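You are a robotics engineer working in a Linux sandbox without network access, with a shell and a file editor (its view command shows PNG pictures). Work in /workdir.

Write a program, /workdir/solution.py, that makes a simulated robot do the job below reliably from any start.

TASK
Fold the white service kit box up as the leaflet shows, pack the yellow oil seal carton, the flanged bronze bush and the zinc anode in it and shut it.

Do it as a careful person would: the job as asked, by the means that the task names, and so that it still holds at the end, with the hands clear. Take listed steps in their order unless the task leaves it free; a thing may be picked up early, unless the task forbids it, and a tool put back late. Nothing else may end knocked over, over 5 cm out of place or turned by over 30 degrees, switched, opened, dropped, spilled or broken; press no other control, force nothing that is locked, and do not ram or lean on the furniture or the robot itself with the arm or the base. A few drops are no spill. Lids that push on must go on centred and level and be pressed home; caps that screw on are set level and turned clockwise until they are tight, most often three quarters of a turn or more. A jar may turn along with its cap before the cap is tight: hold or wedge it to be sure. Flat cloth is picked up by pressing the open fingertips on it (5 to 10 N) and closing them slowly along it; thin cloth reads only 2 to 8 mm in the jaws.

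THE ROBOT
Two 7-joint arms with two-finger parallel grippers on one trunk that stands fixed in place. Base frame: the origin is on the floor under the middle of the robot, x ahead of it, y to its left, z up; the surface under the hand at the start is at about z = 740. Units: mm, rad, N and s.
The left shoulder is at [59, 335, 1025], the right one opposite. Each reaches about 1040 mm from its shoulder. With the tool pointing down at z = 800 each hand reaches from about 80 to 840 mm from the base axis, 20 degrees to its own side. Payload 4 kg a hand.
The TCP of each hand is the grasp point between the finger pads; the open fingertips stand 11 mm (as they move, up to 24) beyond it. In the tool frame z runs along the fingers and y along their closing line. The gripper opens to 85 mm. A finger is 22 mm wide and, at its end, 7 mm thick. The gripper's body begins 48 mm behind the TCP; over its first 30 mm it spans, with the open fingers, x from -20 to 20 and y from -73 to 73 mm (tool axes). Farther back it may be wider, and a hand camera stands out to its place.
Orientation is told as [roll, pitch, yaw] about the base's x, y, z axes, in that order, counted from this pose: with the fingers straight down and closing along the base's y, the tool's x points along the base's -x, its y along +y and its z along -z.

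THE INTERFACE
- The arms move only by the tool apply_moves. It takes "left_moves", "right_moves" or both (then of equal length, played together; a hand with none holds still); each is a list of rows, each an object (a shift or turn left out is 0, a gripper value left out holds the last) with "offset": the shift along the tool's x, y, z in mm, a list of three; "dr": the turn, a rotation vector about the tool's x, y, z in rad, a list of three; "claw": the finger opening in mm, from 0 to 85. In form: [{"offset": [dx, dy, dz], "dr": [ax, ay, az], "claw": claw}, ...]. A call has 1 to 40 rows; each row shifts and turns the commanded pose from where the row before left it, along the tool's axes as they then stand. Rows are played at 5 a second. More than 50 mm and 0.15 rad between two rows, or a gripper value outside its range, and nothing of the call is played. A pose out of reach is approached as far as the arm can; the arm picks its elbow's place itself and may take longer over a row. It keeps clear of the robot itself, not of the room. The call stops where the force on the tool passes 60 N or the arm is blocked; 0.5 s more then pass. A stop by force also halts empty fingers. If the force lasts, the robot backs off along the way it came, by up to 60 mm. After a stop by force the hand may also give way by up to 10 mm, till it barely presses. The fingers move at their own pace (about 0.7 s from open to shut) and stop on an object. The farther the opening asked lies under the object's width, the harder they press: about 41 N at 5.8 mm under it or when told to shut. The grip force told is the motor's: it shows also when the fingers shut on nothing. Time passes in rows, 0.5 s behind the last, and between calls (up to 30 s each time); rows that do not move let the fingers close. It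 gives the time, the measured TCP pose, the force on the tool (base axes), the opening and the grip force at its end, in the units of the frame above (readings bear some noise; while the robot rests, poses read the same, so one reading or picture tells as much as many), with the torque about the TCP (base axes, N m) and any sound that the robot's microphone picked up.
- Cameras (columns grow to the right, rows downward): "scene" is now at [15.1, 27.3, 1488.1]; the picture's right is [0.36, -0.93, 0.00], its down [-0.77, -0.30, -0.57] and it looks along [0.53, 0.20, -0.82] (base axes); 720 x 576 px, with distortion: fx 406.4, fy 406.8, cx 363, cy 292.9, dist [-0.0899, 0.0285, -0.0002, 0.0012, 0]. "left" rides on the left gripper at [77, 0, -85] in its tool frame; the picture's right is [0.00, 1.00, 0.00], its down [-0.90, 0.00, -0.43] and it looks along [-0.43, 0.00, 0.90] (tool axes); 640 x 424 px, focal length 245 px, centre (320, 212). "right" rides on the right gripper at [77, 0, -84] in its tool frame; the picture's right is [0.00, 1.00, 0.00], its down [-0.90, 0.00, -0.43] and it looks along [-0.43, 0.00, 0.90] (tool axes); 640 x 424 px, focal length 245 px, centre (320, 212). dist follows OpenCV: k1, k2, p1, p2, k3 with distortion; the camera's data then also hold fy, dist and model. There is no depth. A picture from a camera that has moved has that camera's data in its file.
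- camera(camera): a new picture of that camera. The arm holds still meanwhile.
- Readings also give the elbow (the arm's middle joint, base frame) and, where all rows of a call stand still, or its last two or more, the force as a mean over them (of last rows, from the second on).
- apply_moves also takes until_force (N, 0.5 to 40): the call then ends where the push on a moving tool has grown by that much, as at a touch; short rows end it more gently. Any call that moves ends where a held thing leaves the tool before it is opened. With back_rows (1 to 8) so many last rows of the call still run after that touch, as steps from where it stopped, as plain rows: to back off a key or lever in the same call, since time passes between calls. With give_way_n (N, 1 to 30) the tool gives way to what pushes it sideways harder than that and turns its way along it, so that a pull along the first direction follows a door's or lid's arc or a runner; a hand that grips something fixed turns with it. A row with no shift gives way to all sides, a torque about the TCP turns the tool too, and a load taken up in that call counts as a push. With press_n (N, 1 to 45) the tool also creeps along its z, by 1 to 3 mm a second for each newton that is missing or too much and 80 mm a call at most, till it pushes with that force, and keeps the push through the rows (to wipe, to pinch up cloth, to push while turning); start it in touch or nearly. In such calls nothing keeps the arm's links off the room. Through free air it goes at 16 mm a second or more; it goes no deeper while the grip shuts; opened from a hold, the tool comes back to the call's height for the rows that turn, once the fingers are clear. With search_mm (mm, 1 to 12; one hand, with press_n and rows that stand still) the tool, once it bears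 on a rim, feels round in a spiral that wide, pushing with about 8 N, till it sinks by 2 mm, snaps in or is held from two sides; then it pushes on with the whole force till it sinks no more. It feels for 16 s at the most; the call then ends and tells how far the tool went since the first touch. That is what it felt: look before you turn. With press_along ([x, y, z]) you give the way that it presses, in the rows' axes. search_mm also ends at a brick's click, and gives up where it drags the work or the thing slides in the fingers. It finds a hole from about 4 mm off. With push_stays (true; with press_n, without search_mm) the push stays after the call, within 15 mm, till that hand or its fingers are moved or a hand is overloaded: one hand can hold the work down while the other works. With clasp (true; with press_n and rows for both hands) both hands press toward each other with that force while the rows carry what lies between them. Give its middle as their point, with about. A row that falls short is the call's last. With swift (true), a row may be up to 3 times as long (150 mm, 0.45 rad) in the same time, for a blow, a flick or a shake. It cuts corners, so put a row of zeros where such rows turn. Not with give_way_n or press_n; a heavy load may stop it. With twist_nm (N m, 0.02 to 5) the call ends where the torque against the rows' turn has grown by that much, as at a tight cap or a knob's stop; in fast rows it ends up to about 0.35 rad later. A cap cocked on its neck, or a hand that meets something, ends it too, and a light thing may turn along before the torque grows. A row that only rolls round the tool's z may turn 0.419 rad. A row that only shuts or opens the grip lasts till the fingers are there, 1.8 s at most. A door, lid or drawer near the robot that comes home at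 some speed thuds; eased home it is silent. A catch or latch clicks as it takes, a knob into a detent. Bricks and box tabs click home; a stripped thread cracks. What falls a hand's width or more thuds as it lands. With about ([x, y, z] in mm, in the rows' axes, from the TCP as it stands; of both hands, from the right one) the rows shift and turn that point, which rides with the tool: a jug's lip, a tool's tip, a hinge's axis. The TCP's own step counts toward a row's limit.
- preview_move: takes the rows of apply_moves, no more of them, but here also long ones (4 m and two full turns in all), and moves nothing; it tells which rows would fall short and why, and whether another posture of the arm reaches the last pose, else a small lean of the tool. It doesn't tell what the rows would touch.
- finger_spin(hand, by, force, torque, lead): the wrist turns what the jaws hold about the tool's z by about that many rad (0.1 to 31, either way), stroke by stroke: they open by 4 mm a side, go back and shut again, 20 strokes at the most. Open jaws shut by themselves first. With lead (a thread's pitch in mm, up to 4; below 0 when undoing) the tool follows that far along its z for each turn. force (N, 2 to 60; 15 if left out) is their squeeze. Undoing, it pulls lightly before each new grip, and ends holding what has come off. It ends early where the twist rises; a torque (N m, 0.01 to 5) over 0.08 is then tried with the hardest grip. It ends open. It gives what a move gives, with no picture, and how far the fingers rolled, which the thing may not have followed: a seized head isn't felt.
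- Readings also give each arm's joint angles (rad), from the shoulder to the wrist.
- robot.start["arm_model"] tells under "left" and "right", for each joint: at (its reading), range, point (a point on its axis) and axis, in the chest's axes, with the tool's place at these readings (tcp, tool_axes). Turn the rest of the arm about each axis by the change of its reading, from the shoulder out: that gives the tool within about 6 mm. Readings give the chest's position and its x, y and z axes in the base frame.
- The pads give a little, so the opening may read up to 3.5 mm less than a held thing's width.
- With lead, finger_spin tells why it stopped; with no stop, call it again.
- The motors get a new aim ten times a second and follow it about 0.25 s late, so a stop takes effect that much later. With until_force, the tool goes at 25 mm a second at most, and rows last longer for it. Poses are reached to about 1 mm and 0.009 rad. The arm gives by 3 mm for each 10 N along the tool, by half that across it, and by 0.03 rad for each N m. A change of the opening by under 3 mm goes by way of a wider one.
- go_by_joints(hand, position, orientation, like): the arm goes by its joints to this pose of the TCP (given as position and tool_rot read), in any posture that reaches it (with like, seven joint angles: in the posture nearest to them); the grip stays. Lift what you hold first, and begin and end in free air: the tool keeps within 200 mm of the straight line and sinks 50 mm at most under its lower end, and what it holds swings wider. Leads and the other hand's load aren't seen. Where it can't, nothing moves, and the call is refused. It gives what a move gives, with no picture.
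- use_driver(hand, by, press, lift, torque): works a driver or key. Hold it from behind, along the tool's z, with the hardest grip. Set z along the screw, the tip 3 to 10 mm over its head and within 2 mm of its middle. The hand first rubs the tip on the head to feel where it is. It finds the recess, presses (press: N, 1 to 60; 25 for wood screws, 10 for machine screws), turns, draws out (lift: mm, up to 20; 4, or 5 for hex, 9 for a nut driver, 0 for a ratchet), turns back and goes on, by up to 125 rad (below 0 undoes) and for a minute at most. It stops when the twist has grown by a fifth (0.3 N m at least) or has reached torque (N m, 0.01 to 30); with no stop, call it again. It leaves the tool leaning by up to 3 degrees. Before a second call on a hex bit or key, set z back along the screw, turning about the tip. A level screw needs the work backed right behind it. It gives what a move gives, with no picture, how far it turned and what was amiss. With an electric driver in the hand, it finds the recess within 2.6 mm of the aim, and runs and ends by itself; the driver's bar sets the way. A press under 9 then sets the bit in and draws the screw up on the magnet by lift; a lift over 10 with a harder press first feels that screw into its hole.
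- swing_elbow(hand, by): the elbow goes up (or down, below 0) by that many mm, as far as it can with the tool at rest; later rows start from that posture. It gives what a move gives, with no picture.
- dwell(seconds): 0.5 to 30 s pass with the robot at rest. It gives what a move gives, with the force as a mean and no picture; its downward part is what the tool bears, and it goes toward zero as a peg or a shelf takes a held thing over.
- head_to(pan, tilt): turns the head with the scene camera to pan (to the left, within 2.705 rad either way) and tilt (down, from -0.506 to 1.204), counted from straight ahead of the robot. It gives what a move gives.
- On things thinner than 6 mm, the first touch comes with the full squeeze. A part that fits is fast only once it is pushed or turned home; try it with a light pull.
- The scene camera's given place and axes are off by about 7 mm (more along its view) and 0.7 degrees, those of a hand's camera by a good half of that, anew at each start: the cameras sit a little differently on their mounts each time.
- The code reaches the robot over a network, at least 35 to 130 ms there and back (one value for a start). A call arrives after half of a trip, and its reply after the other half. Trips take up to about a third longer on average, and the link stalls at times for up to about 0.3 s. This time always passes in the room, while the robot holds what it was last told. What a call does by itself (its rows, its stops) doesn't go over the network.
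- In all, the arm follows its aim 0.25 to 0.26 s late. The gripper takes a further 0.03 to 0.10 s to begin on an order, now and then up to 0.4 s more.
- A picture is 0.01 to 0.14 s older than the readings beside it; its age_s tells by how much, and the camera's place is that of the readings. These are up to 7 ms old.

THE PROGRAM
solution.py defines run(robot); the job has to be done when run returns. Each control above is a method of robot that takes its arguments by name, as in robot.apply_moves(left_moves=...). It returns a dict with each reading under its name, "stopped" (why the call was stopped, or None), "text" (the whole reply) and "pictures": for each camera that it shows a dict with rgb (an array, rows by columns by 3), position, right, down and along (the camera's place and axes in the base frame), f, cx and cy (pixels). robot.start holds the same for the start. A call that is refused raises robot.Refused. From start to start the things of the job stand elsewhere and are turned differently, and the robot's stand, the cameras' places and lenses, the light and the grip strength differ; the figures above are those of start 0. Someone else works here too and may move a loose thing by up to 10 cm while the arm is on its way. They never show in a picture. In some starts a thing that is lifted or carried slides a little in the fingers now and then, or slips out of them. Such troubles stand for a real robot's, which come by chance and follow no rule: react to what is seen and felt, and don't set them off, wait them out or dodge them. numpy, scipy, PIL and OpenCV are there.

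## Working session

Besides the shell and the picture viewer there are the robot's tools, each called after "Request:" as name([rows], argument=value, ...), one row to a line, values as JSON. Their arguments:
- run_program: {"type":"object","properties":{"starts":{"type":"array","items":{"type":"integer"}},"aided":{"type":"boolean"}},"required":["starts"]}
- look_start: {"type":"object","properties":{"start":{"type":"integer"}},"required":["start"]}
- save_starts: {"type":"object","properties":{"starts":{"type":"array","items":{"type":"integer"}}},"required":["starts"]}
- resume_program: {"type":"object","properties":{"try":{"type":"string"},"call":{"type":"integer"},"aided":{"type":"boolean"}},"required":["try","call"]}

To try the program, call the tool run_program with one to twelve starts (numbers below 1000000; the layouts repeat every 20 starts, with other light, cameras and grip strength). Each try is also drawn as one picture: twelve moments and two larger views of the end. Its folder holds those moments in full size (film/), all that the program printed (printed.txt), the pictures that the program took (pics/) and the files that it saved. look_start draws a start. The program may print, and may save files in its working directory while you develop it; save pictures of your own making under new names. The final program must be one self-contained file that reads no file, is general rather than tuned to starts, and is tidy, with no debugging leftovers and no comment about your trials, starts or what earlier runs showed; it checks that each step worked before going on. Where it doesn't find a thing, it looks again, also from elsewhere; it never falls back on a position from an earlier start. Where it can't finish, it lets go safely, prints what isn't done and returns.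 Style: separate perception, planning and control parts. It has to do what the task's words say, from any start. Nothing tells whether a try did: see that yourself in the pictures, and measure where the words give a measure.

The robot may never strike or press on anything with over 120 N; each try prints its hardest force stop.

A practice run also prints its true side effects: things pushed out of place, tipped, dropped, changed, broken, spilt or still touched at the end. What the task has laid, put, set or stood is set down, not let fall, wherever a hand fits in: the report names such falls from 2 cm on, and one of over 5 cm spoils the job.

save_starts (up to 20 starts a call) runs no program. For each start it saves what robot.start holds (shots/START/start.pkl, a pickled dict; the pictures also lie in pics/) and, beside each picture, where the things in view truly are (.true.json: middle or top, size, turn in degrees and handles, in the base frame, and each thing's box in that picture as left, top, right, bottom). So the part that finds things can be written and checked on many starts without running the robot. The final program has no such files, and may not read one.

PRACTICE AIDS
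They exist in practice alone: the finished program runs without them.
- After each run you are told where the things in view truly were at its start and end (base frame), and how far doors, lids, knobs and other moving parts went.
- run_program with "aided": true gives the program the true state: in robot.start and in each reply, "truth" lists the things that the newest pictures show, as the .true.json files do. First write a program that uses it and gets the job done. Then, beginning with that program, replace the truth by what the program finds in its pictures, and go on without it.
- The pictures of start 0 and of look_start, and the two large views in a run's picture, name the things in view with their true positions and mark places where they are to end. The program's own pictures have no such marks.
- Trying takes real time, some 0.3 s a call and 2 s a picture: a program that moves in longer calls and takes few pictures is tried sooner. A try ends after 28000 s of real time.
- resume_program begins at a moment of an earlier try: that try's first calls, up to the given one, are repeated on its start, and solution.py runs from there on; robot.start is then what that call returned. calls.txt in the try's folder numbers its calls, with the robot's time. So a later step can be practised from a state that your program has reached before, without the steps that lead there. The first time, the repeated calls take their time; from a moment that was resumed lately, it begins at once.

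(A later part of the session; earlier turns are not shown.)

```bash
cd /workdir; cat src/d_control.py
```

```text
# ======================================================================================
# Control
# ======================================================================================

DOWN = np.diag([-1.0, 1.0, -1.0])
ROW_TURN = 0.14
ROWS_PER_CALL = 40
JOINT_GIVE = 1e-6 * np.diag([0.96, 1.16, 1.06, 0.79, 0.21, 1.56, 0.0])
TOOL_GIVE = np.diag([0.18, 0.18, 0.28])


def finger_reach(opening):
    """How far the fingertips stand beyond the TCP."""
    return np.sqrt(57.5 ** 2 - (37 - (85.4 - np.clip(opening, 0, 85)) / 2) ** 2) - 33


def lean_and_spin(hand, rotation):
    """Splits a tool's rotation into a lean and a spin that lies within the wrist's range."""
    up = -rotation[:, 2]
    lean = np.cross(Z, up) / np.sinc(np.arccos(np.clip(up[2], -1, 1)) / np.pi) * 180 / np.pi
    level = turn(lean).T @ rotation @ DOWN
    middle = 135 * SIDE[hand]
    return np.append(lean[:2], middle + wrapped(np.degrees(np.arctan2(level[1, 0], level[0, 0])) - middle))


def rotation_between(first, second):
    return Rotation.from_matrix(first.T @ second).as_rotvec()


class Arms:
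    """Plays poses as rows, keeps track of what each hand is told and makes up for the arms' give."""

    def __init__(self, robot):
        self.robot, self.reading, self.place = robot, robot.start, BASE
        self.aim = {hand: self.measured(hand) for hand in HANDS}
        self.claw = {hand: min(85.0, self.opening(hand)) for hand in HANDS}

    def measured(self, hand):
        rotation = Rotation.from_euler("xyz", self.reading[f"{hand}_tool_rot"]).as_matrix() @ DOWN
        return np.array(self.reading[f"{hand}_position"], float), rotation

    def opening(self, hand):
        return float(self.reading[f"{hand}_gripper_width"])

    def push(self, hand):
        """The force that the hand exerts, in the box's frame."""
        return -np.array(self.reading[f"{hand}_force"], float) @ self.place.axes

    def pose(self, hand):
        position, rotation = self.measured(hand)
        tip = self.place.local(position + rotation[:, 2] * finger_reach(self.opening(hand)))
        return Pose(tip, self.place.axes.T @ rotation @ DOWN, self.opening(hand), NO_PUSH, self.claw[hand])

    def give(self, hand):
        """The arm's compliance at the TCP in base axes, in mm per N."""
        model = self.robot.start["arm_model"][hand]
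        rotation, shift, joints = np.eye(3), np.zeros(3), []
        for point, axis, at, angle in zip(model["point"], model["axis"], model["at"], self.reading[f"{hand}_joint angles"]):
            point, axis = rotation @ point + shift, rotation @ axis
            joints.append((point, axis))
            own = turn(np.degrees(angle - at) * axis)
            rotation, shift = own @ rotation, own @ (shift - point) + point
        tcp, tool = rotation @ model["tcp"] + shift, self.measured(hand)[1]
        levers = np.array([np.cross(axis, tcp - point) for point, axis in joints])
        return levers.T @ JOINT_GIVE @ levers + tool @ TOOL_GIVE @ tool.T

    def stiffness(self, hand, direction):
        """In N per mm, along a direction in the box's frame."""
        direction = self.place.axes @ direction
        return 1 / (direction @ self.give(hand) @ direction)

    def _target(self, hand, pose):
        rotation = self.place.axes @ pose.axes @ DOWN
        position = self.place.world(pose.tip) - rotation[:, 2] * finger_reach(pose.opening)
        return position + self.give(hand) @ self.place.axes @ pose.push, rotation, float(pose.claw)

    def _subdivided(self, targets, step):
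        """Equally long lists of targets, no two of them more than a row apart."""
        ways = {hand: [] for hand in targets}
        last = {hand: self.aim[hand] for hand in targets}
        for index in range(max(map(len, targets.values()))):
            legs = {}
            for hand, way in targets.items():
                position, rotation, claw = way[min(index, len(way) - 1)]
                legs[hand] = (last[hand][0], position, lean_and_spin(hand, last[hand][1]), lean_and_spin(hand, rotation), claw)
                last[hand] = position, rotation
            count = max(max(np.linalg.norm(b - a) / step, np.radians(np.linalg.norm(d - c)) / ROW_TURN)
                        for a, b, c, d, _ in legs.values())
            count = max(1, int(np.ceil(count - 0.02)))
            for share in np.arange(1, count + 1) / count:
                for hand, (a, b, c, d, claw) in legs.items():
                    x, y, spin = c + share * (d - c)
                    ways[hand].append((a + share * (b - a), turn((x, y, 0)) @ turn(spin * Z) @ DOWN, claw))
        return ways

    def _rows(self, hand, way):
        rows = []
        for position, rotation, claw in way:
            last_position, last_rotation = self.aim[hand]
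            rows.append({"offset": ((position - last_position) @ last_rotation).tolist(),
                         "dr": rotation_between(last_rotation, rotation).tolist(), "claw": claw})
            self.aim[hand], self.claw[hand] = (position, rotation), claw
        return rows

    def _settle(self, hand, lost):
        """Corrects the tracked aim by the reading: fully after a stop, gently in free air."""
        position, rotation = self.measured(hand)
        push = self.place.axes @ self.push(hand)
        aim, aim_rotation = self.aim[hand]
        loaded = np.linalg.norm(push) > 2.5
        if lost or (not loaded and np.linalg.norm(position - aim) > 4):
            self.aim[hand] = position + loaded * self.give(hand) @ push, rotation
        elif not loaded:
            halfway = Rotation.from_rotvec(rotation_between(aim_rotation, rotation) / 2).as_matrix()
            self.aim[hand] = (aim + position) / 2, aim_rotation @ halfway

    def move(self, step=40.0, until_force=None, **paths):
        """Takes each named hand through its poses; returns whether a touch ended the move."""
        targets = {hand: [self._target(hand, pose) for pose in (path if isinstance(path, list) else [path])]
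                   for hand, path in paths.items()}
        options = {} if until_force is None else {"until_force": until_force}
        interruptions = 0
        while any(targets.values()):
            kept = {hand: [(*self.aim[hand], self.claw[hand])] for hand in HANDS}
            ways = self._subdivided(targets, step)
            rows = {f"{hand}_moves": self._rows(hand, way[:ROWS_PER_CALL]) for hand, way in ways.items()}
            self.reading = self.robot.apply_moves(**rows, **options)
            text, stopped = self.reading["text"], self.reading["stopped"]
            for hand in HANDS:
                if stopped or hand in ways:
                    self._settle(hand, lost=bool(stopped) or "out of reach" in text)
            if max(map(float, re.findall(r"short by ([\d.]+) mm", text)), default=0) > 8:
                raise Setback("a pose is out of reach")
            if not stopped:
                targets = {hand: way[ROWS_PER_CALL:] for hand, way in ways.items()}
            elif "left the tool" in text and interruptions < 3:
                interruptions += 1
                row = re.search(r"stopped in row (\d+)", text)
                done = int(row.group(1)) - 1 if row else 0
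                targets = {**kept, **{hand: way[done:] for hand, way in ways.items()}}
            elif until_force is not None:
                return True
            else:
                raise Setback(f"an arm was stopped: {stopped}")
        return False

    def press(self, hand, pose, push):
        """Bears on something at `pose`, straight down at first, until the hand exerts `push`."""
        asked = 0.9 * push[2] * Z
        self.move(8, **{hand: [pose, pose.pushing(asked)]})
        for _ in range(3):
            missing = push - self.push(hand)
            if np.linalg.norm(missing) < 3.5:
                break
            asked = asked + missing
            self.move(8, **{hand: pose.pushing(asked)})

    def ease_off(self, hand, z):
        """Takes the load off a hand and lifts it straight up to `z`."""
        pose = self.pose(hand)
        self.move(15, **{hand: [pose, pose.shifted(15 * Z)]})
        return pose.raised_to(z)

    def wait(self, seconds):
        self.reading = self.robot.dwell(seconds=seconds)

    def turn_head(self, pan, tilt):
        self.reading = self.robot.head_to(pan=pan, tilt=tilt)

    def picture(self, camera):
        return self.robot.camera(camera=camera)["pictures"][camera]

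    def limbs(self, but=None):
        """Spheres that cover the arms."""
        spheres = []
        for hand in HANDS:
            if hand != but:
                position, rotation = self.measured(hand)
                for x, z, radius in ((0, -50, 55), (0, -95, 58), (72, -105, 50), (30, -125, 50)):
                    spheres.append([*(position + rotation @ (x, 0, z)), radius])
                joints = [position - 140 * rotation[:, 2], position - 309 * rotation[:, 2],
                          np.array(self.reading[f"{hand}_elbow"], float), SHOULDER[hand]]
                for a, b, radius in zip(joints, joints[1:], (50, 65, 72)):
                    spheres += [[*centre, radius] for centre in np.linspace(a, b, 10)]
        return np.array(spheres)
```

```bash
cd /workdir; cat src/e_job.py
```

```text
# ======================================================================================
# The job
# ======================================================================================

TRIES = 4
HEAD_POSES = ((0.2, 1.0), (0.45, 0.95), (-0.1, 0.95))
CREASE_SECONDS = 6.0
FRONT = ("front wall", "wall top", "inner wall")
TOP = ("back wall", "lid", "flap")


@dataclass(frozen=True)
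class Step:
    """A piece of the job, the place that it needs and the creases to measure before another try."""
    name: str
    stage: Stage
    creases: tuple
    action: Callable


class Job:
    def __init__(self, robot):
        self.arms = Arms(robot)
        self.mounts = {camera: np.zeros(6) for camera in MOUNT_DOUBT}
        self.box = Box(BENCH_MIDDLE, FLAT)
        self.bench = self.holding = None
        self.carrying = False
        self.best_places, self.parts = {}, {}

    # ---- Looking ----

    def view(self, camera):
        return View(camera, self.arms.picture(camera), self.mounts[camera], self.arms.limbs(but=camera))

    def adopt(self, box):
        self.box, self.arms.place = box, box.place

    def angle(self, crease):
        return self.box.shape[crease]

    def in_box_frame(self, pose):
        return pose.moved(BASE, self.arms.place)

    def overview(self, head_pose):
        self.arms.move(**{hand: self.in_box_frame(aside(hand)) for hand in HANDS})
        self.arms.turn_head(*head_pose)
        return self.view("scene")

    def search_bench(self):
        """Looks for the box all over the bench, with the head turned another way if it has to."""
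        for head_pose in HEAD_POSES:
            view = self.overview(head_pose)
            score, place = search_box(view, replace(self.box, place=BENCH_MIDDLE), 350, np.arange(-180, 180, 4))
            if score > 0.15:
                self.adopt(fit_box([view], replace(self.box, place=place), {})[0])
                return view
        raise Setback("the box is not to be seen")

    def find(self, *creases):
        """Finds the box again and measures these creases; returns whether it is seen well."""
        box, agreeing = locate([self.view(camera) for camera in self.mounts], self.box, creases)
        if agreeing > 40:
            self.adopt(box)
        return agreeing > 40

    def look(self, expected=None):
        """Makes sure that the box is still in its place, and measures the creases that are `expected`."""
        place = self.box.place
        self.box = self.box.folded(expected or {})
        if not self.find(*(expected or ())) or not self.box.place.near(place, 20, 10):
            raise Setback("the box is no longer where it was")

    def require(self, crease, least):
        if self.angle(crease) < least:
            raise Setback(f"the {crease} stands at only {self.angle(crease):.0f} degrees")

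    def find_part(self, part):
        """Looks for a part on the bench, the tray and the box: with the head, then with the hand."""
        def seen_in(view, least, around, reach):
            score, place = max(search_part(view, part, around, reach), search_part(view, part, self.box.place, 100, on_card=True),
                               key=lambda found: found[0])
            if score > least:
                self.parts[part.name] = place
            return score > least

        self.arms.move(right=self.arms.pose("right").raised_to(220))
        if seen_in(self.overview(HEAD_POSES[0]), 0.15, BENCH_MIDDLE, 450):
            return
        for x, y in ((350, -250), (600, -250), (600, 0), (350, 0), (350, 250), (520, 250)):
            self.arms.move(right=self.in_box_frame(PACKER.at((x, y, 220), 85)))
            if seen_in(self.view("right"), 0.35, Place(x, y + 60), 200):
                return
        raise Setback(f"the {part.name} is not to be seen")

    # ---- Moving about and holding the box ----

    def lift_hands(self, z=CLEAR_Z):
        self.let_go()
        poses = {hand: self.arms.pose(hand) for hand in HANDS}
        low = {hand: pose.raised_to(z) for hand, pose in poses.items() if pose.tip[2] < z - 5}
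        if low:
            self.arms.move(**low)

    def travel(self, **poses):
        """Over the box's walls to these poses; a hand that has far to spin does so beside the box."""
        self.lift_hands()
        spins = {hand: lean_and_spin(hand, pose.axes @ DOWN)[2] for hand, pose in poses.items()}
        now = {hand: lean_and_spin(hand, self.arms.pose(hand).axes @ DOWN)[2] for hand in poses}
        if any(abs(spins[hand] - now[hand]) > 110 for hand in poses):
            self.arms.move(**{hand: [parked(hand, now[hand]), parked(hand, spins[hand])] for hand in poses})
        self.arms.move(**poses)

    def pin(self, hold, worker):
        """Pins the box with one hand and brings the other above its work."""
        if self.holding and (self.holding.hand, self.holding.spot) == (hold.hand, hold.spot):
            self.arms.move(**{OTHER[hold.hand]: worker})
            return
        self.travel(**{hold.hand: hold.pose.raised_to(CLEAR_Z), OTHER[hold.hand]: worker})
        self.look()
        self.bear_down(hold)

    def bear_down(self, hold):
        self.arms.move(**{hold.hand: hold.pose.shifted(8 * Z)})
        self.holding = hold
        self.arms.press(hold.hand, hold.pose, hold.push)
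        if self.arms.pose(hold.hand).tip[2] > hold.pose.tip[2] + 8:
            raise Setback("something is under the hand that holds the box")
        self.look()

    def let_go(self, z=CLEAR_Z):
        if self.holding:
            hand, self.holding = self.holding.hand, None
            self.arms.move(**{hand: self.arms.ease_off(hand, z)})

    def set_down(self):
        """Lowers what the right hand carries until it touches, and opens the fingers."""
        arms = self.arms
        pose = arms.pose("right")
        arms.move(4, until_force=4, right=pose.shifted((3 - pose.tip[2]) * Z))
        pose = arms.pose("right")
        pose = pose.opened(pose.opening + 10)
        self.carrying = False
        arms.move(right=[pose] * 3 + [pose.raised_to(HOVER_Z)])

    def withdraw(self):
        """Lets go of everything and takes both hands up and away from the box."""
        arms = self.arms
        if self.carrying:
            self.set_down()
        poses = {hand: arms.pose(hand) for hand in HANDS}
        poses = {hand: pose.opened(pose.opening + 16) if pose.opening > 1.5 else pose for hand, pose in poses.items()}
        self.holding = None
        arms.move(20, **{hand: [pose] * 3 + [pose.raised_to(min(pose.tip[2] + 130, 220))] for hand, pose in poses.items()})
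        arms.move(**{hand: self.in_box_frame(Stance(270 * SIDE[hand]).at((420, 140 + 240 * SIDE[hand], 200), 85)) for hand in HANDS})

    # ---- Getting the box to a good place ----

    def survey(self):
        """Measures the blank's place, how each camera sits on its mount, the room and the parts."""
        views = [self.search_bench()]
        for poses, hands in zip(survey_poses(self.box.place), (HANDS, ["left"], ["right"])):
            self.arms.move(**{hand: self.in_box_frame(pose) for hand, pose in poses.items()})
            views += [self.view(hand) for hand in hands]
        box, agreeing = fit_box(views, self.box, {}, tuple(self.mounts), (20, 12, 6, 4, 3, 3))
        if agreeing < 450:
            for mount in self.mounts.values():
                mount[:] = 0
            raise Setback("the pictures of the blank do not agree")
        self.adopt(box)
        self.bench = Bench(views[0], box.place)
        self.parts = {part.name: search_part(views[0], part, BENCH_MIDDLE, 450)[1] for part in PARTS}

    def slide(self, clasp, places):
        """Clasps the box between both closed hands and takes it through these places."""
        def along(places, gap, force=0.0, z=-np.inf):
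            return {hand: [clasp.pose(hand, gap, force).moved(place, arms.place) if z < 0 else
                           clasp.pose(hand, gap).raised_to(z).moved(place, arms.place) for place in places] for hand in HANDS}

        arms, clear = self.arms, 200 if self.angle("back wall") > 10 else CLEAR_Z
        self.lift_hands(clear)
        arms.move(**along(places[:1], 9, z=clear))
        self.look()
        arms.move(**along([self.box.place], 9, z=clasp.middle[2] + 12))
        arms.move(6, **along([self.box.place], 7))
        arms.move(5, **along([self.box.place] * 2, 0, 7))
        arms.move(20, **along(places[1:], 0, 7))
        arms.move(8, **along(places[-1:], 5))
        arms.move(**along(places[-1:], 5, z=clear))
        self.adopt(replace(self.box, place=places[-1]))
        self.look()

    def seat(self, stage):
        """Slides the box to where there is room for the next steps and both arms reach it."""
        if stage not in self.best_places:
            self.best_places[stage] = stage.best_place(self.bench)
        best = self.best_places[stage]
        for stroke in range(TRIES):
            if stage.loss(self.bench, self.box.place, best) < 18 or self.box.place.near(best, 5, 2):
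                return
            self.slide(*next_stroke(self.bench, self.box, best))
        raise Setback("the box does not come to a place with room")

    # ---- Folding ----

    def lift_edge(self, fold):
        """Wedges the fingertips against the flat panel's edge and carries it up by friction."""
        arms, hand = self.arms, fold.hand
        arms.move(**{hand: fold.outside(9, 12)})
        arms.move(6, **{hand: [fold.outside(6, -1), fold.on_edge(0, 1)]})
        missing = fold.edge_push + arms.push(hand) @ fold.out
        path = fold.lift(1 + np.clip(missing / arms.stiffness(hand, fold.out), -3, 4))
        arms.move(6, **{hand: path})
        carried = arms.push(hand) @ swung(fold.out, 60)[0] < -3
        arms.move(15, **{hand: [path[-1].shifted(10 * fold.out + 6 * Z), fold.outside(12, fold.depth)]})
        if not carried:
            raise Setback(f"the {fold.panel} slipped off the fingers")

    def fold(self, fold):
        arms, hand, angle = self.arms, fold.hand, self.angle(fold.panel)
        if angle >= fold.rest[0]:
            return
        self.pin(fold.hold, fold.outside(12, CLEAR_Z))
        if angle < 18:
            self.lift_edge(fold)
        top = fold.overbend + (8 if angle > 0.7 * fold.rest[0] else 0)
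        arms.move(20, **{hand: [fold.outside(12, fold.depth), fold.outside(12, 4)]})
        arms.move(10, **{hand: fold.bend(top)})
        arms.wait(CREASE_SECONDS)
        arms.move(20, **{hand: fold.let_go(top)})
        self.look({fold.panel: fold.rest[1]})
        self.require(fold.panel, fold.rest[0])

    def fold_ears(self, hand):
        arms, side = self.arms, f"{hand} side"
        ears = {end: f"{hand} {end} ear" for end in ("back", "front")}
        for end, ear in ears.items():
            if self.angle(ear) < 78:
                down, bend, back = ear_paths(hand, end, 160)
                self.pin(side_fold(hand).hold, down[0])
                arms.move(30, **{hand: down})
                arms.move(12, **{hand: bend})
                self.box = self.box.folded({ear: 89})
                arms.move(30, **{hand: back})
        down, nudge, back = side_nudge(hand)
        self.pin(side_fold(hand).hold, down[0])
        arms.move(**{hand: down})
        arms.move(8, **{hand: nudge})
        arms.move(**{hand: back})
        self.look({side: 84, **dict.fromkeys(ears.values(), 89)})
        for crease in (side, *ears.values()):
            self.require(crease, 74 if crease == side else 78)

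    def lift_front(self):
        """Lifts the front's strip by its edge, so that it rests high enough to get under its end."""
        arms = self.arms
        beside = front_edge(0).shifted(-8 * V)
        self.pin(FRONT_LIFT_HOLD, beside.raised_to(CLEAR_Z))
        arms.move(right=beside.raised_to(10))
        arms.move(6, right=[beside.shifted(2 * V), front_edge(0)])
        missing = 13 - arms.push("right") @ (V + 0.6 * Z)
        extra = np.clip(missing / arms.stiffness("right", V), -3, 4)
        arms.move(7, right=[front_edge(angle, extra) for angle in np.arange(0, 46, 5)])
        arms.move(25, right=front_round()[0])
        self.let_go(25)
        arms.move(left=FRONT_ROLL_HOLD.pose.raised_to(25))
        self.look({"front wall": 15})
        self.require("front wall", 9)
        self.bear_down(FRONT_ROLL_HOLD)

    def roll_front(self):
        arms = self.arms
        if self.angle("front wall") < 9:
            self.lift_front()
        aloft, down = front_round()
        self.pin(FRONT_ROLL_HOLD, aloft[-1])
        arms.move(25, right=down)
        arms.move(12, right=front_raise())
        arms.move(8, right=front_tip_over())
        arms.move(8, right=front_roll_in())
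        arms.move(8, right=[front_pinch()] * 5)
        for _ in range(TRIES):
            if arms.opening("right") < 12.5:
                break
            arms.move(8, right=[front_pinch(tilt) for tilt in (-2, -4, -6, -8, -8, -8, -6, -4, -2, 0, 3, 0)])
        arms.move(4, right=[front_pinch(push=-25 * Z)] * 3)
        pinch = front_pinch()
        opened = ROLLER.at(pinch.tip, 30)
        arms.move(8, right=[pinch] + [opened] * 4)
        ridge = on_ridge(ROLLER, -20)
        arms.move(right=[opened.raised_to(CLEAR_Z)] + [ridge.raised_to(CLEAR_Z)] * 4)
        arms.press("right", ridge, -32 * Z)
        arms.move(right=[arms.ease_off("right", CLEAR_Z), ROLLER.at((-60, -130, CLEAR_Z))])
        self.box = self.box.folded({name: 89 for name in FLAT if "side" in name or "ear" in name})
        self.look(dict.fromkeys(FRONT, 90))
        for crease in FRONT:
            self.require(crease, 74)
        self.box = self.box.folded(dict.fromkeys(FRONT, 90))

    def raise_lid(self):
        """Takes the standing flap between the fingers and creases the back wall with it."""
        arms, start = self.arms, self.angle("back wall")
        if start + self.angle("lid") > 28:
            return
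        self.pin(LID_RAISE_HOLD, flap_grip(start, 45, 7, 60))
        arms.move(25, left=[flap_grip(start, 45, 7), flap_grip(start, 30, 3), flap_grip(start, 15)] + [flap_grip(start)] * 4)
        arms.move(18, left=[flap_grip(wall, pull=2) for wall in np.linspace(start, 80, 13)[1:]])
        arms.wait(4)
        arms.move(18, left=[flap_grip(wall) for wall in np.linspace(80, 45, 5)[1:]])
        arms.move(25, left=[flap_grip(45, 45)] * 4 + [flap_grip(45, 45, back_off=50)])
        self.let_go()
        arms.move(**LID_LOOKOUTS)
        self.look({"back wall": 36, "lid": 2, "flap": self.angle("flap")})
        self.require("back wall", 25)

    # ---- Packing ----

    def hover_over(self, part):
        """Brings the open right hand over a part until the part is seen to lie under it."""
        others = [self.parts[other.name].world(solid) for other in PARTS if other is not part for solid in other.solids]
        obstacles = np.vstack([Rim.placed(self.box, RIM.points, RIM.owners), *others])

        def grasp():
            return self.in_box_frame(grasp_pose(part, self.parts[part.name], obstacles))

        for _ in range(TRIES):
            known = self.parts[part.name]
            hover = grasp().opened(part.grip + 20).raised_to(HOVER_Z)
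            self.arms.move(right=[hover.raised_to(self.arms.pose("right").tip[2]), hover])
            score, place = search_part(self.view("right"), part, known, 130, on_card=lies_inside(part, known, self.box))
            if score < 0.3:
                self.find_part(part)
                continue
            self.parts[part.name] = place
            if place.distance(known) < 15:
                return grasp()
        raise Setback(f"the {part.name} does not stay in one place")

    def check_grip(self, part):
        if abs(self.arms.opening("right") - part.grip) > 7:
            raise Setback(f"the {part.name} is not between the fingers")

    def pack(self, part):
        arms = self.arms
        if lies_inside(part, self.parts[part.name], self.box):
            return
        grasp = self.hover_over(part)
        arms.move(right=[grasp.opened(part.grip + 20).raised_to(z) for z in (HOVER_Z, 34)])
        if arms.move(5, until_force=5, right=grasp.opened(part.grip + 20)) and arms.pose("right").tip[2] > GRASP_Z + 9:
            raise Setback(f"a finger met something beside the {part.name}")
        arms.move(right=grasp)
        self.check_grip(part)
        self.carrying = True
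        arms.move(right=carry_path(part, grasp))
        self.find()
        self.check_grip(part)
        arms.move(right=[PACKER.at((*part.spot, z), part.grip, claw=0) for z in (CLEAR_Z, 34)])
        self.check_grip(part)
        self.set_down()
        score, place = search_part(self.view("right"), part, self.box.place, 100, on_card=True)
        self.parts[part.name] = place
        if score < 0.25:
            self.find_part(part)
        if not lies_inside(part, self.parts[part.name], self.box):
            raise Setback(f"the {part.name} is not in the box")
        arms.move(right=PACKER.at((0, -215, HOVER_Z), part.grip + 10))

    # ---- Shutting ----

    def shut(self):
        arms = self.arms
        arms.move(**LID_LOOKOUTS)
        self.look({name: self.angle(name) for name in TOP})
        wall, lid = self.angle("back wall"), self.angle("lid")
        behind = lid_push(wall, lid, 28, 70).shifted(18 * U)
        ridge = on_ridge(RIDGE_STANCE, -70)
        arms.move(left=behind.raised_to(215), right=ridge.raised_to(CLEAR_Z))
        arms.move(left=behind, right=ridge.shifted(8 * Z))
        arms.press("right", ridge, -18 * Z)
        arms.move(15, left=[lid_push(angle, lid, np.interp(angle, [wall, 90], [28, 15]), 70) for angle in np.linspace(wall, 90, 6)]
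                  + [lid_push(90, angle, 15, 70) for angle in np.linspace(lid, 35, 5)])
        arms.ease_off("right", CLEAR_Z)
        arms.move(right=[Stance(-15, 0, -20).at((-70, -170, 110)), Stance(-90, 0, -20).at((0, -200, 110)), BLOCKER.at((90, -150, 110))])
        arms.move(15, left=[lid_push(90, angle, 15, 70) for angle in np.linspace(35, 65, 5)])
        self.box = self.box.folded({"back wall": 90, "lid": 65})
        self.look()
        arms.move(right=[back_block().shifted(22 * U).raised_to(CLEAR_Z), back_block().shifted(17 * U)])
        arms.move(8, right=back_block())
        arms.move(left=[lid_push(90, 65, 15, 46)] * 3)
        left, right = lid_tuck()
        arms.move(8, left=left, right=right)
        arms.move(8, left=lid_push(90, 78, 43, 46, 10), right=back_block())
        opened = lid_push(90, 78, 43, 46, 10)
        opened = replace(opened, opening=60, claw=60).shifted(4 * Z)
        arms.move(15, left=[opened] * 2 + [opened.shifted(35 * Z)], right=back_block().shifted(25 * U))
        presser = Stance(270)
        arms.move(left=presser.at((-38, 0, 100)), right=[back_block().shifted(30 * U).raised_to(100), BLOCKER.at((100, -200, 120))])
        self.look({"back wall": 87, "lid": 79})
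        self.require("lid", 68)
        arms.move(left=presser.at((-38, 0, 65)))
        z = 46.0
        for _ in range(5):
            arms.move(4, left=[presser.at((-38, 0, z))] * 2)
            proud = arms.pose("left").tip[2] - 46.0
            if proud < 0.7 or arms.push("left")[2] < -30:
                break
            z -= proud
        arms.wait(4)
        arms.move(10, left=presser.at((-38, 0, 80)))
        arms.move(**LID_LOOKOUTS)
        arms.wait(5)
        self.box = self.box.folded({"flap": 88})
        self.look({"back wall": 88, "lid": 92})
        self.require("lid", 174 - self.angle("back wall"))

    # ---- The whole ----

    def steps(self):
        def folding(name, stage, fold):
            return Step(name, stage, (fold.panel,), partial(self.fold, fold))

        return [Step("find the blank", None, (), self.survey),
                *(folding(f"fold up the {hand} side", WALL_STAGE, side_fold(hand)) for hand in ("right", "left")),
                *(Step(f"fold in the {hand} ears", WALL_STAGE, (f"{hand} side", f"{hand} back ear", f"{hand} front ear"),
                       partial(self.fold_ears, hand)) for hand in HANDS),
                Step("roll the front wall over and lock it", WALL_STAGE, FRONT, self.roll_front),
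                *(folding(f"fold in the {hand} wing", LID_STAGE, wing_fold(hand)) for hand in ("right", "left")),
                folding("fold in the flap", LID_STAGE, FLAP_FOLD),
                Step("raise the lid", LID_STAGE, TOP, self.raise_lid),
                *(Step(f"pack the {part.name}", PACK_STAGE, (), partial(self.pack, part)) for part in PARTS),
                Step("shut the box", PACK_STAGE, TOP, self.shut)]

    def attempt(self, step):
        """Does a step; after a setback it lets go, takes a fresh look and goes on from what it sees."""
        for attempt in range(1, TRIES + 1):
            try:
                if attempt > 1:
                    self.withdraw()
                    if step.stage and not self.find(*step.creases):
                        self.search_bench()
                        self.find(*step.creases)
                if step.stage:
                    self.seat(step.stage)
                step.action()
                return True
            except (Setback, self.arms.robot.Refused) as trouble:
                print(f"Try {attempt} to {step.name}: {trouble}.")
        return False

    def run(self):
        steps = self.steps()
        while steps and self.attempt(steps[0]):
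            steps.pop(0)
        if steps:
            with suppress(Setback, self.arms.robot.Refused):
                self.withdraw()
            print("Not done: " + "; ".join(step.name for step in steps) + ".")
        else:
            print("The box is folded, packed and shut.")


def run(robot):
    Job(robot).run()
```

```bash
cd /workdir; cat src/b_see.py
```

```text
# ======================================================================================
# Perception
# ======================================================================================

MOUNT_DOUBT = {"scene": [8.0] * 3 + [0.8] * 3, "left": [4.0] * 3 + [0.5] * 3, "right": [4.0] * 3 + [0.5] * 3}


def sample(image, pixels):
    """Values of an image between its pixels; zero outside."""
    return map_coordinates(image, [pixels[..., 1], pixels[..., 0]], order=1, mode="constant")


def ramp(values, low, high):
    return np.clip((values - low) / (high - low), 0, 1).astype(np.float32)


def disc(radius):
    return cv2.getStructuringElement(cv2.MORPH_ELLIPSE, (2 * radius + 1, 2 * radius + 1))


class View:
    """One picture, its camera and what each pixel's colour says.

    `mount` is the camera's shift and turn from its stated pose, in its own axes; `limbs` are
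    spheres (x, y, z, radius) round the parts of the robot that may hide the bench.
    """

    def __init__(self, camera, picture, mount, limbs):
        self.camera, self.mount = camera, mount
        self.position = np.array(picture["position"], float)
        self.axes = np.array([picture[key] for key in ("right", "down", "along")], float)
        self.focal = vec(picture["f"], picture.get("fy", picture["f"]))
        self.centre = vec(picture["cx"], picture["cy"])
        self.lens = np.array(picture.get("dist", np.zeros(5)), float)
        self.rgb = np.asarray(picture["rgb"], np.float32)
        self.size = self.rgb.shape[:2]
        self._classify(limbs)

    def _classify(self, limbs):
        smooth = cv2.GaussianBlur(self.rgb, (0, 0), 0.8)
        red, green, blue = cv2.split(smooth)
        self.light = smooth.mean(axis=2)
        self.slopes = np.gradient(np.log(smooth + 15), axis=(1, 0))
        self.tint = green - 0.65 * red - 0.35 * blue
        greenness = self.tint / (self.light + 8)
        saturation = 1 - smooth.min(axis=2) / (smooth.max(axis=2) + 1)
        bench = ramp(greenness, 0.06, 0.12) * ramp(saturation, 0.6, 0.45)
        bench_colour = np.median(smooth[bench > 0.9], axis=0) if (bench > 0.9).any() else vec(90, 115, 95)
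        self.bench_light = float(bench_colour.mean())
        self.hsv = cv2.split(cv2.cvtColor((smooth * BENCH_COLOUR / bench_colour).astype(np.float32), cv2.COLOR_RGB2HSV))
        self.open = 1 - self._robot((self.light < 0.42 * self.bench_light) & (bench < 0.5), limbs)
        self.bench = bench
        self.card = (1 - bench) * ramp(saturation, 0.6, 0.45) * ramp(self.light / self.bench_light, 0.3, 0.5) * self.open

    def _robot(self, dark, limbs):
        """The pixels that the limbs may hide, and the dark ones that hang on them or on the picture's rim."""
        hidden = np.zeros(self.size, np.uint8)
        for centre, radius in zip(limbs[:, :3], limbs[:, 3]):
            depth = self.depth(centre)
            if depth > radius:
                x, y = np.clip(self.project(centre), -4000, 4000).astype(int).tolist()
                cv2.circle(hidden, (x, y), int(self.focal[0] * radius / depth), 1, -1)
        dark = cv2.morphologyEx((dark & (self.hsv[1] < 0.55)).astype(np.uint8), cv2.MORPH_OPEN, disc(3))
        dark = cv2.dilate(dark, disc(2 if self.camera == "scene" else 7))
        labels = cv2.connectedComponents(dark)[1]
        attached = np.isin(labels, np.union1d(labels[hidden > 0], labels[-1]))
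        return np.maximum(hidden, dark * attached).astype(np.float32)

    def showing(self, colour):
        """How well each pixel lies within these ranges of hue, saturation and brightness."""
        fits = self.open
        for value, (low, high), blur in zip(self.hsv, colour, (3, 0.012, 0.1)):
            fits = fits * ramp(value, low - blur, low + blur) * ramp(value, high + blur, high - blur)
        return fits

    def contrast(self, pixels, directions):
        """How fast the colour changes along `directions` at these pixels."""
        along_x, along_y = (cv2.remap(slope, pixels[None].astype(np.float32), None, cv2.INTER_LINEAR)[0] for slope in self.slopes)
        return np.linalg.norm(along_x * directions[:, :1] + along_y * directions[:, 1:], axis=1)

    def silhouette(self, box):
        covered = np.zeros(self.size, np.uint8)
        for solid in box.solids:
            corners = np.clip(self.project(box.place.world(solid)), -4000, 4000)
            cv2.fillConvexPoly(covered, cv2.convexHull(np.round(16 * corners).astype(np.int32)), 1, shift=4)
        return covered

    def depth(self, points):
        return (points - self.position) @ self.axes[2]

    @property
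    def eye(self):
        return self.position + self.mount[:3] @ self.axes

    def project(self, points, mount=None):
        mount = self.mount if mount is None else mount
        seen = ((points - self.position) @ self.axes.T - mount[:3]) @ turn(mount[3:])
        flat = seen[..., :2] / np.maximum(seen[..., 2:], 15.0)
        k1, k2, p1, p2, k3 = self.lens
        x, y = flat[..., 0], flat[..., 1]
        r2 = np.minimum(x * x + y * y, 2.0)
        scale = 1 + r2 * (k1 + r2 * (k2 + r2 * k3))
        bent = np.stack([x * scale + 2 * p1 * x * y + p2 * (r2 + 2 * x * x),
                         y * scale + 2 * p2 * x * y + p1 * (r2 + 2 * y * y)], axis=-1)
        return bent * self.focal + self.centre


class Chart:
    """A square grid on a level plane, onto which pictures are mapped."""

    def __init__(self, x, y, reach, cell, z=BENCH_Z):
        self.cell, self.z = cell, z
        self.count = 2 * int(reach / cell) + 1
        self.corner = vec(x, y) - (self.count // 2) * cell
        steps = np.arange(self.count) * cell
        xs, ys = np.meshgrid(steps + self.corner[0], steps + self.corner[1])
        self.points = np.stack([xs, ys, np.full_like(xs, z)], axis=-1)

    def map(self, view, *images):
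        pixels = view.project(self.points).astype(np.float32)
        return [cv2.remap(image, pixels, None, cv2.INTER_LINEAR) for image in images]

    def cells(self, points):
        return (points[..., :2] - self.corner) / self.cell


class Rim:
    """Points along the edges of all panels."""

    def __init__(self, spacing=5.0):
        points, tangents, owners, on_crease = [], [], [], []
        for index, panel in enumerate(PANELS.values()):
            for start, end in zip(panel.outline, np.roll(panel.outline, -1, axis=0)):
                length = np.linalg.norm(end - start)
                count = int(length / spacing)
                for share in (np.arange(count) + 0.5) / max(count, 1):
                    points.append(start + share * (end - start))
                    tangents.append((end - start) / length)
                    owners.append(index)
                    on_crease.append((end == panel.outline[0]).all())
        self.points, self.tangents, self.owners, self.on_crease = map(np.array, (points, tangents, owners, on_crease))

    @staticmethod
    def placed(box, points, owners, moves=None):
        moves = list((moves or fold_up(box.shape)).values())
        rotations = np.array([rotation for rotation, _ in moves])[owners]
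        shifts = np.array([shift for _, shift in moves])[owners]
        return box.place.world(np.einsum("nij,nj->ni", rotations, points) + shifts)

    def outline(self, view, box):
        """The points on the box's silhouette: flat point, panel, pixel and outward normal."""
        moves = fold_up(box.shape)
        covered = view.silhouette(box)
        top, bottom, ahead = (view.project(self.placed(box, self.points + offset, self.owners, moves))
                              for offset in (HALF * Z, -HALF * Z, HALF * Z + self.tangents))
        across = (ahead - top) @ np.array([[0, 1.0], [-1, 0]])
        across /= np.linalg.norm(across, axis=1, keepdims=True) + 1e-9
        found = []
        for normals in (across, -across):
            upper = (((top - bottom) * normals).sum(axis=1) > 0)[:, None]
            pixels = np.where(upper, top, bottom)
            keep = (pixels > 4).all(axis=1) & (pixels < np.array(view.size[::-1]) - 5).all(axis=1)
            for gap in (1.7, 4.0):
                keep &= sample(covered, np.round(pixels + gap * normals)) == 0
            points = self.points + np.where(upper, HALF, -HALF) * Z
            found.append((points[keep], self.owners[keep], pixels[keep], normals[keep]))
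        return [np.concatenate(column) for column in zip(*found)]


RIM = Rim()


def edge_offsets(view, pixels, normals, reach):
    """How far along each normal the card gives way to the bench; NaN where it does not."""
    steps = np.arange(-reach - 2.5, reach + 2.51, 0.5)
    tangents = normals[:, ::-1] * (1, -1)
    lines = pixels[:, None] + steps[:, None] * normals[:, None]
    tint = np.mean([sample(view.tint, lines + side * tangents[:, None]) for side in (-1.5, 0, 1.5)], axis=0)
    rise = (tint[:, 4:] - tint[:, :-4])[:, 2:-2]
    fits = (sample(view.card, lines[:, :-10]) > 0.5) & (sample(view.bench * view.open, lines[:, 10:]) > 0.5)
    before, here, after = rise[:, :-2], rise[:, 1:-1], rise[:, 2:]
    peaks = fits & (here >= before) & (here > after) & (here > 0.035 * view.bench_light)
    best = np.argmax(np.where(peaks, here, -1), axis=1)
    pick = np.arange(len(pixels)), best
    bend = np.minimum(before[pick] - 2 * here[pick] + after[pick], -1e-6)
    offsets = steps[5:-5][best] + 0.25 * (before[pick] - after[pick]) / bend
    return np.where(peaks[pick], offsets, np.nan)


def fit_box(views, box, doubts, cameras=(), reaches=(12, 7, 4, 3)):
    """Moves the box until its silhouette lies on the card's edges in all views.

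    `doubts` says how far each crease may differ from `box`; the mounts of `cameras` are fitted
    too, and updated. Returns the box and the number of edge points that agree with it.
    """
    creases = list(doubts)
    mounts = {view.camera: view.mount for view in views if view.camera in cameras}
    values = np.concatenate([[box.place.x, box.place.y, box.place.yaw],
                             [box.shape[name] for name in creases], *mounts.values()])
    prior = np.concatenate([values[:3 + len(creases)], np.zeros(6 * len(mounts))])
    spread = np.concatenate([[30, 30, 10], list(doubts.values()), *(MOUNT_DOUBT[name] for name in mounts)])

    def unpack(numbers):
        shaped = Box(Place(*numbers[:3]), {**box.shape, **dict(zip(creases, numbers[3:]))})
        return shaped, dict(zip(mounts, numbers[3 + len(creases):].reshape(-1, 6)))

    def misses(numbers, matches):
        shaped, shifted = unpack(numbers)
        moves = fold_up(shaped.shape)
        return np.concatenate([
            ((view.project(Rim.placed(shaped, points, owners, moves), shifted.get(view.camera)) - targets) * normals).sum(axis=1)
            for view, points, owners, targets, normals in matches])

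    for reach in reaches:
        matches = []
        for view in views:
            points, owners, pixels, normals = RIM.outline(view, unpack(values)[0])
            scale = view.focal[0] / np.linalg.norm(view.position - box.place.world(np.zeros(3)))
            offsets = edge_offsets(view, pixels, normals, np.ceil(reach * min(scale, 1.5)))
            good = ~np.isnan(offsets)
            targets = pixels[good] + offsets[good, None] * normals[good]
            matches.append((view, points[good], owners[good], targets, normals[good]))
        errors = misses(values, matches)
        slopes = np.array([misses(values + 0.05 * step, matches) - errors for step in np.eye(len(values))]).T / 0.05
        change = np.zeros(len(values))
        for width in np.geomspace(reach, 0.8, 8):
            weights = 1 / (1 + ((errors + slopes @ change) / width) ** 2) ** 2
            normal = (slopes.T * weights) @ slopes + np.diag(spread ** -2.0)
            change = -np.linalg.solve(normal, slopes.T @ (weights * errors) + (values - prior) / spread ** 2)
        values = values + change
        for name, mount in unpack(values)[1].items():
            mounts[name][:] = mount
    return unpack(values)[0], int((np.abs(errors + slopes @ change) < 1.2).sum())


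def unhidden(eye, points, moves):
    """Whether the line of sight to each point is free of card; all in the box's frame."""
    free = np.ones(len(points), bool)
    for name, (rotation, shift) in moves.items():
        start, ends = (eye - shift) @ rotation, (points - shift) @ rotation
        crosses = (start[2] - HALF) * (ends[:, 2] - HALF) < 0
        ends = ends[crosses]
        hits = start[:2] + (ends[:, :2] - start[:2]) * (start[2] - HALF) / (start[2] - ends[:, 2:])
        corners = PANELS[name].outline[:, :2]
        sides, spokes = np.roll(corners, -1, axis=0) - corners, hits[:, None] - corners
        turns = sides[:, 0] * spokes[..., 1] - sides[:, 1] * spokes[..., 0]
        free[crosses] &= ~((turns > 0).all(axis=1) | (turns < 0).all(axis=1))
    return free


def edge_support(views, box, names):
    """How much of these panels' edges the pictures show where the model has them, less what they do not."""
    moves = fold_up(box.shape)
    chosen = np.isin(RIM.owners, [list(PANELS).index(name) for name in names]) & ~RIM.on_crease
    flat = np.vstack([RIM.points[chosen] + side * Z for side in (HALF, -HALF)])
    owners, tangents = np.tile(RIM.owners[chosen], 2), np.tile(RIM.tangents[chosen], (2, 1))
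    points, ahead = (Rim.placed(box, flat + offset, owners, moves) for offset in (0, tangents))
    total = 0.0
    for view in views:
        pixels = view.project(points)
        along = view.project(ahead) - pixels
        length = np.linalg.norm(along, axis=1)
        along /= length[:, None] + 1e-9
        across = along[:, ::-1] * (1, -1)
        strength = np.max([view.contrast(pixels + shift * across, across) - 0.5 * view.contrast(pixels + shift * across, along)
                           for shift in (-1, 0, 1)], axis=0)
        weight = (sample(view.open, pixels) > 0.9) * unhidden(box.place.local(view.eye), box.place.local(points), moves)
        total += (weight * np.minimum(length, 1) * (ramp(strength, 0.02, 0.14) - 0.35)).sum()
        total += 0.02 * (view.silhouette(box) * (0.3 * view.card - view.bench * view.open)).sum()
    return total


def carried_by(name):
    """This panel and all that hang on it."""
    return [name] + [child for other, panel in PANELS.items() if panel.parent == name for child in carried_by(other)]


def scan_crease(views, box, name):
    """The box with this crease at the angle that best matches the pictures."""
    def support(angle):
        return edge_support(views, box.folded({name: angle}), carried_by(name))

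    best = max(np.arange(-24.0 if "ear" in name else 0.0, 125, 4), key=support)
    return box.folded({name: float(max(best + np.arange(-2, 3, 2), key=support))})


def scan_creases(views, box, names):
    """Scans creases one after the other; those that hang on one another also from a slacker shape."""
    chained = any(PANELS[name].parent in names for name in names)
    results = []
    for share in (1.0, 0.6) if chained else (1.0,):
        shaped = box.folded({name: share * box.shape[name] for name in names})
        for name in names:
            shaped = scan_crease(views, shaped, name)
        results.append(shaped)
    panels = {panel for name in names for panel in carried_by(name)}
    return max(results, key=lambda shaped: edge_support(views, shaped, panels))


def search(view, solids, own, ground, around, reach, cell, yaws):
    """The place within `reach` of `around` where the silhouette of these convex solids has most of
    the thing's `own` pixels just inside it and of the `ground` round it, and its score up to 1."""
    margin = 1.3 * max(np.linalg.norm(solid, axis=1).max() for solid in solids) + 5 * cell
    chart = Chart(around.x, around.y, reach + margin, cell)
    stamp = Chart(around.x, around.y, margin, cell)
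    own, ground = chart.map(view, own, ground)
    best = (-np.inf, around)
    for yaw in yaws:
        inside = np.zeros((stamp.count, stamp.count), np.uint8)
        for solid in solids:
            rays = replace(around, yaw=yaw).world(solid) - view.eye
            shadow = view.eye + rays * (BENCH_Z - view.eye[2]) / np.minimum(rays[:, 2:], -20)
            cv2.fillConvexPoly(inside, cv2.convexHull(np.round(stamp.cells(shadow)).astype(np.int32)), 1)
        border = inside - cv2.erode(inside, disc(4))
        ring = cv2.dilate(inside, disc(5)) - inside
        border, ring = ((mask / max(1, mask.sum())).astype(np.float32) for mask in (border, ring))
        score = cv2.matchTemplate(own, border, cv2.TM_CCORR) * cv2.matchTemplate(ground, ring, cv2.TM_CCORR) ** 3
        _, top, _, cell_of_top = cv2.minMaxLoc(score)
        x, y = chart.corner + (np.array(cell_of_top) + stamp.count // 2) * cell
        best = max(best, (top, Place(x, y, wrapped(yaw))), key=lambda entry: entry[0])
    return best


def search_box(view, box, reach, turns):
    return search(view, box.solids, view.card, view.bench * view.open, box.place, reach, 4.0, box.place.yaw + turns)


def search_part(view, part, around, reach, on_card=False):
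    """Where a part lies on the bench or the tray, or else on card, and its score."""
    own = view.showing(part.colour) * (1 - view.bench)
    ground = view.card * (1 - own) if on_card else np.maximum(view.bench * view.open, view.showing(TRAY_COLOUR))
    yaws = np.arange(0, part.symmetry, 15)
    for cell, step in ((3.0, 5), (2.0, 2), (1.5, 1)):
        score, around = search(view, part.solids, own, ground, around, reach, cell, yaws)
        reach, yaws = 6 * cell, around.yaw + step * np.arange(-2, 3)
    return score, around


class Bench:
    """The bench's near edge and the free room on it, from a picture with the flat blank in it."""

    def __init__(self, view, place):
        self.chart = Chart(550, 100, 620, 4.0)
        bench, visible = self.chart.map(view, view.bench, view.open)
        free = cv2.morphologyEx((bench > 0.5).astype(np.uint8), cv2.MORPH_OPEN, disc(1))
        xs, ys = self.chart.points[..., 0], self.chart.points[..., 1]
        rows = (np.abs(ys[:, 0] - 100) < 400) & (free.sum(axis=1) > 20)
        self.edge = float(np.percentile(xs[0][np.argmax(free[rows], axis=1)], 30))
        blank = np.zeros_like(free)
        for panel in PANELS.values():
            cv2.fillConvexPoly(blank, np.round(self.chart.cells(place.world(panel.outline))).astype(np.int32), 1)
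        taken = (free == 0) & (cv2.dilate(blank, disc(3)) == 0) & (xs > self.edge + 16)
        taken = cv2.morphologyEx(taken.astype(np.uint8), cv2.MORPH_OPEN, disc(1))
        self.room = cv2.distanceTransform(1 - taken, cv2.DIST_L2, 5) * self.chart.cell

    def clearance(self, points):
        """Distance from each point to the nearest thing on the bench."""
        return sample(self.room, self.chart.cells(points))


def locate(views, box, creases):
    """The box as the pictures show it, with these creases measured afresh; the scene's view comes first."""
    def fitted(start, doubt):
        doubts = {name: doubt if name in creases else 2.0 for name, angle in start.shape.items() if angle > 5 or name in creases}
        shaped, agreeing = fit_box(views, start, doubts)
        return Box(shaped.place, {**start.shape, **{name: shaped.shape[name] for name in creases}}), agreeing

    found, agreeing = fitted(box, 10)
    _, elsewhere = search_box(views[0], box, 130, np.arange(-48, 49, 6))
    if not elsewhere.near(found.place, 10, 6):
        other, more = fitted(replace(box, place=elsewhere), 10)
        if more > 1.2 * agreeing:
            found, agreeing = other, more
    if creases:
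        found, agreeing = fitted(scan_creases(views, found, creases), 2)
    return found, agreeing
```

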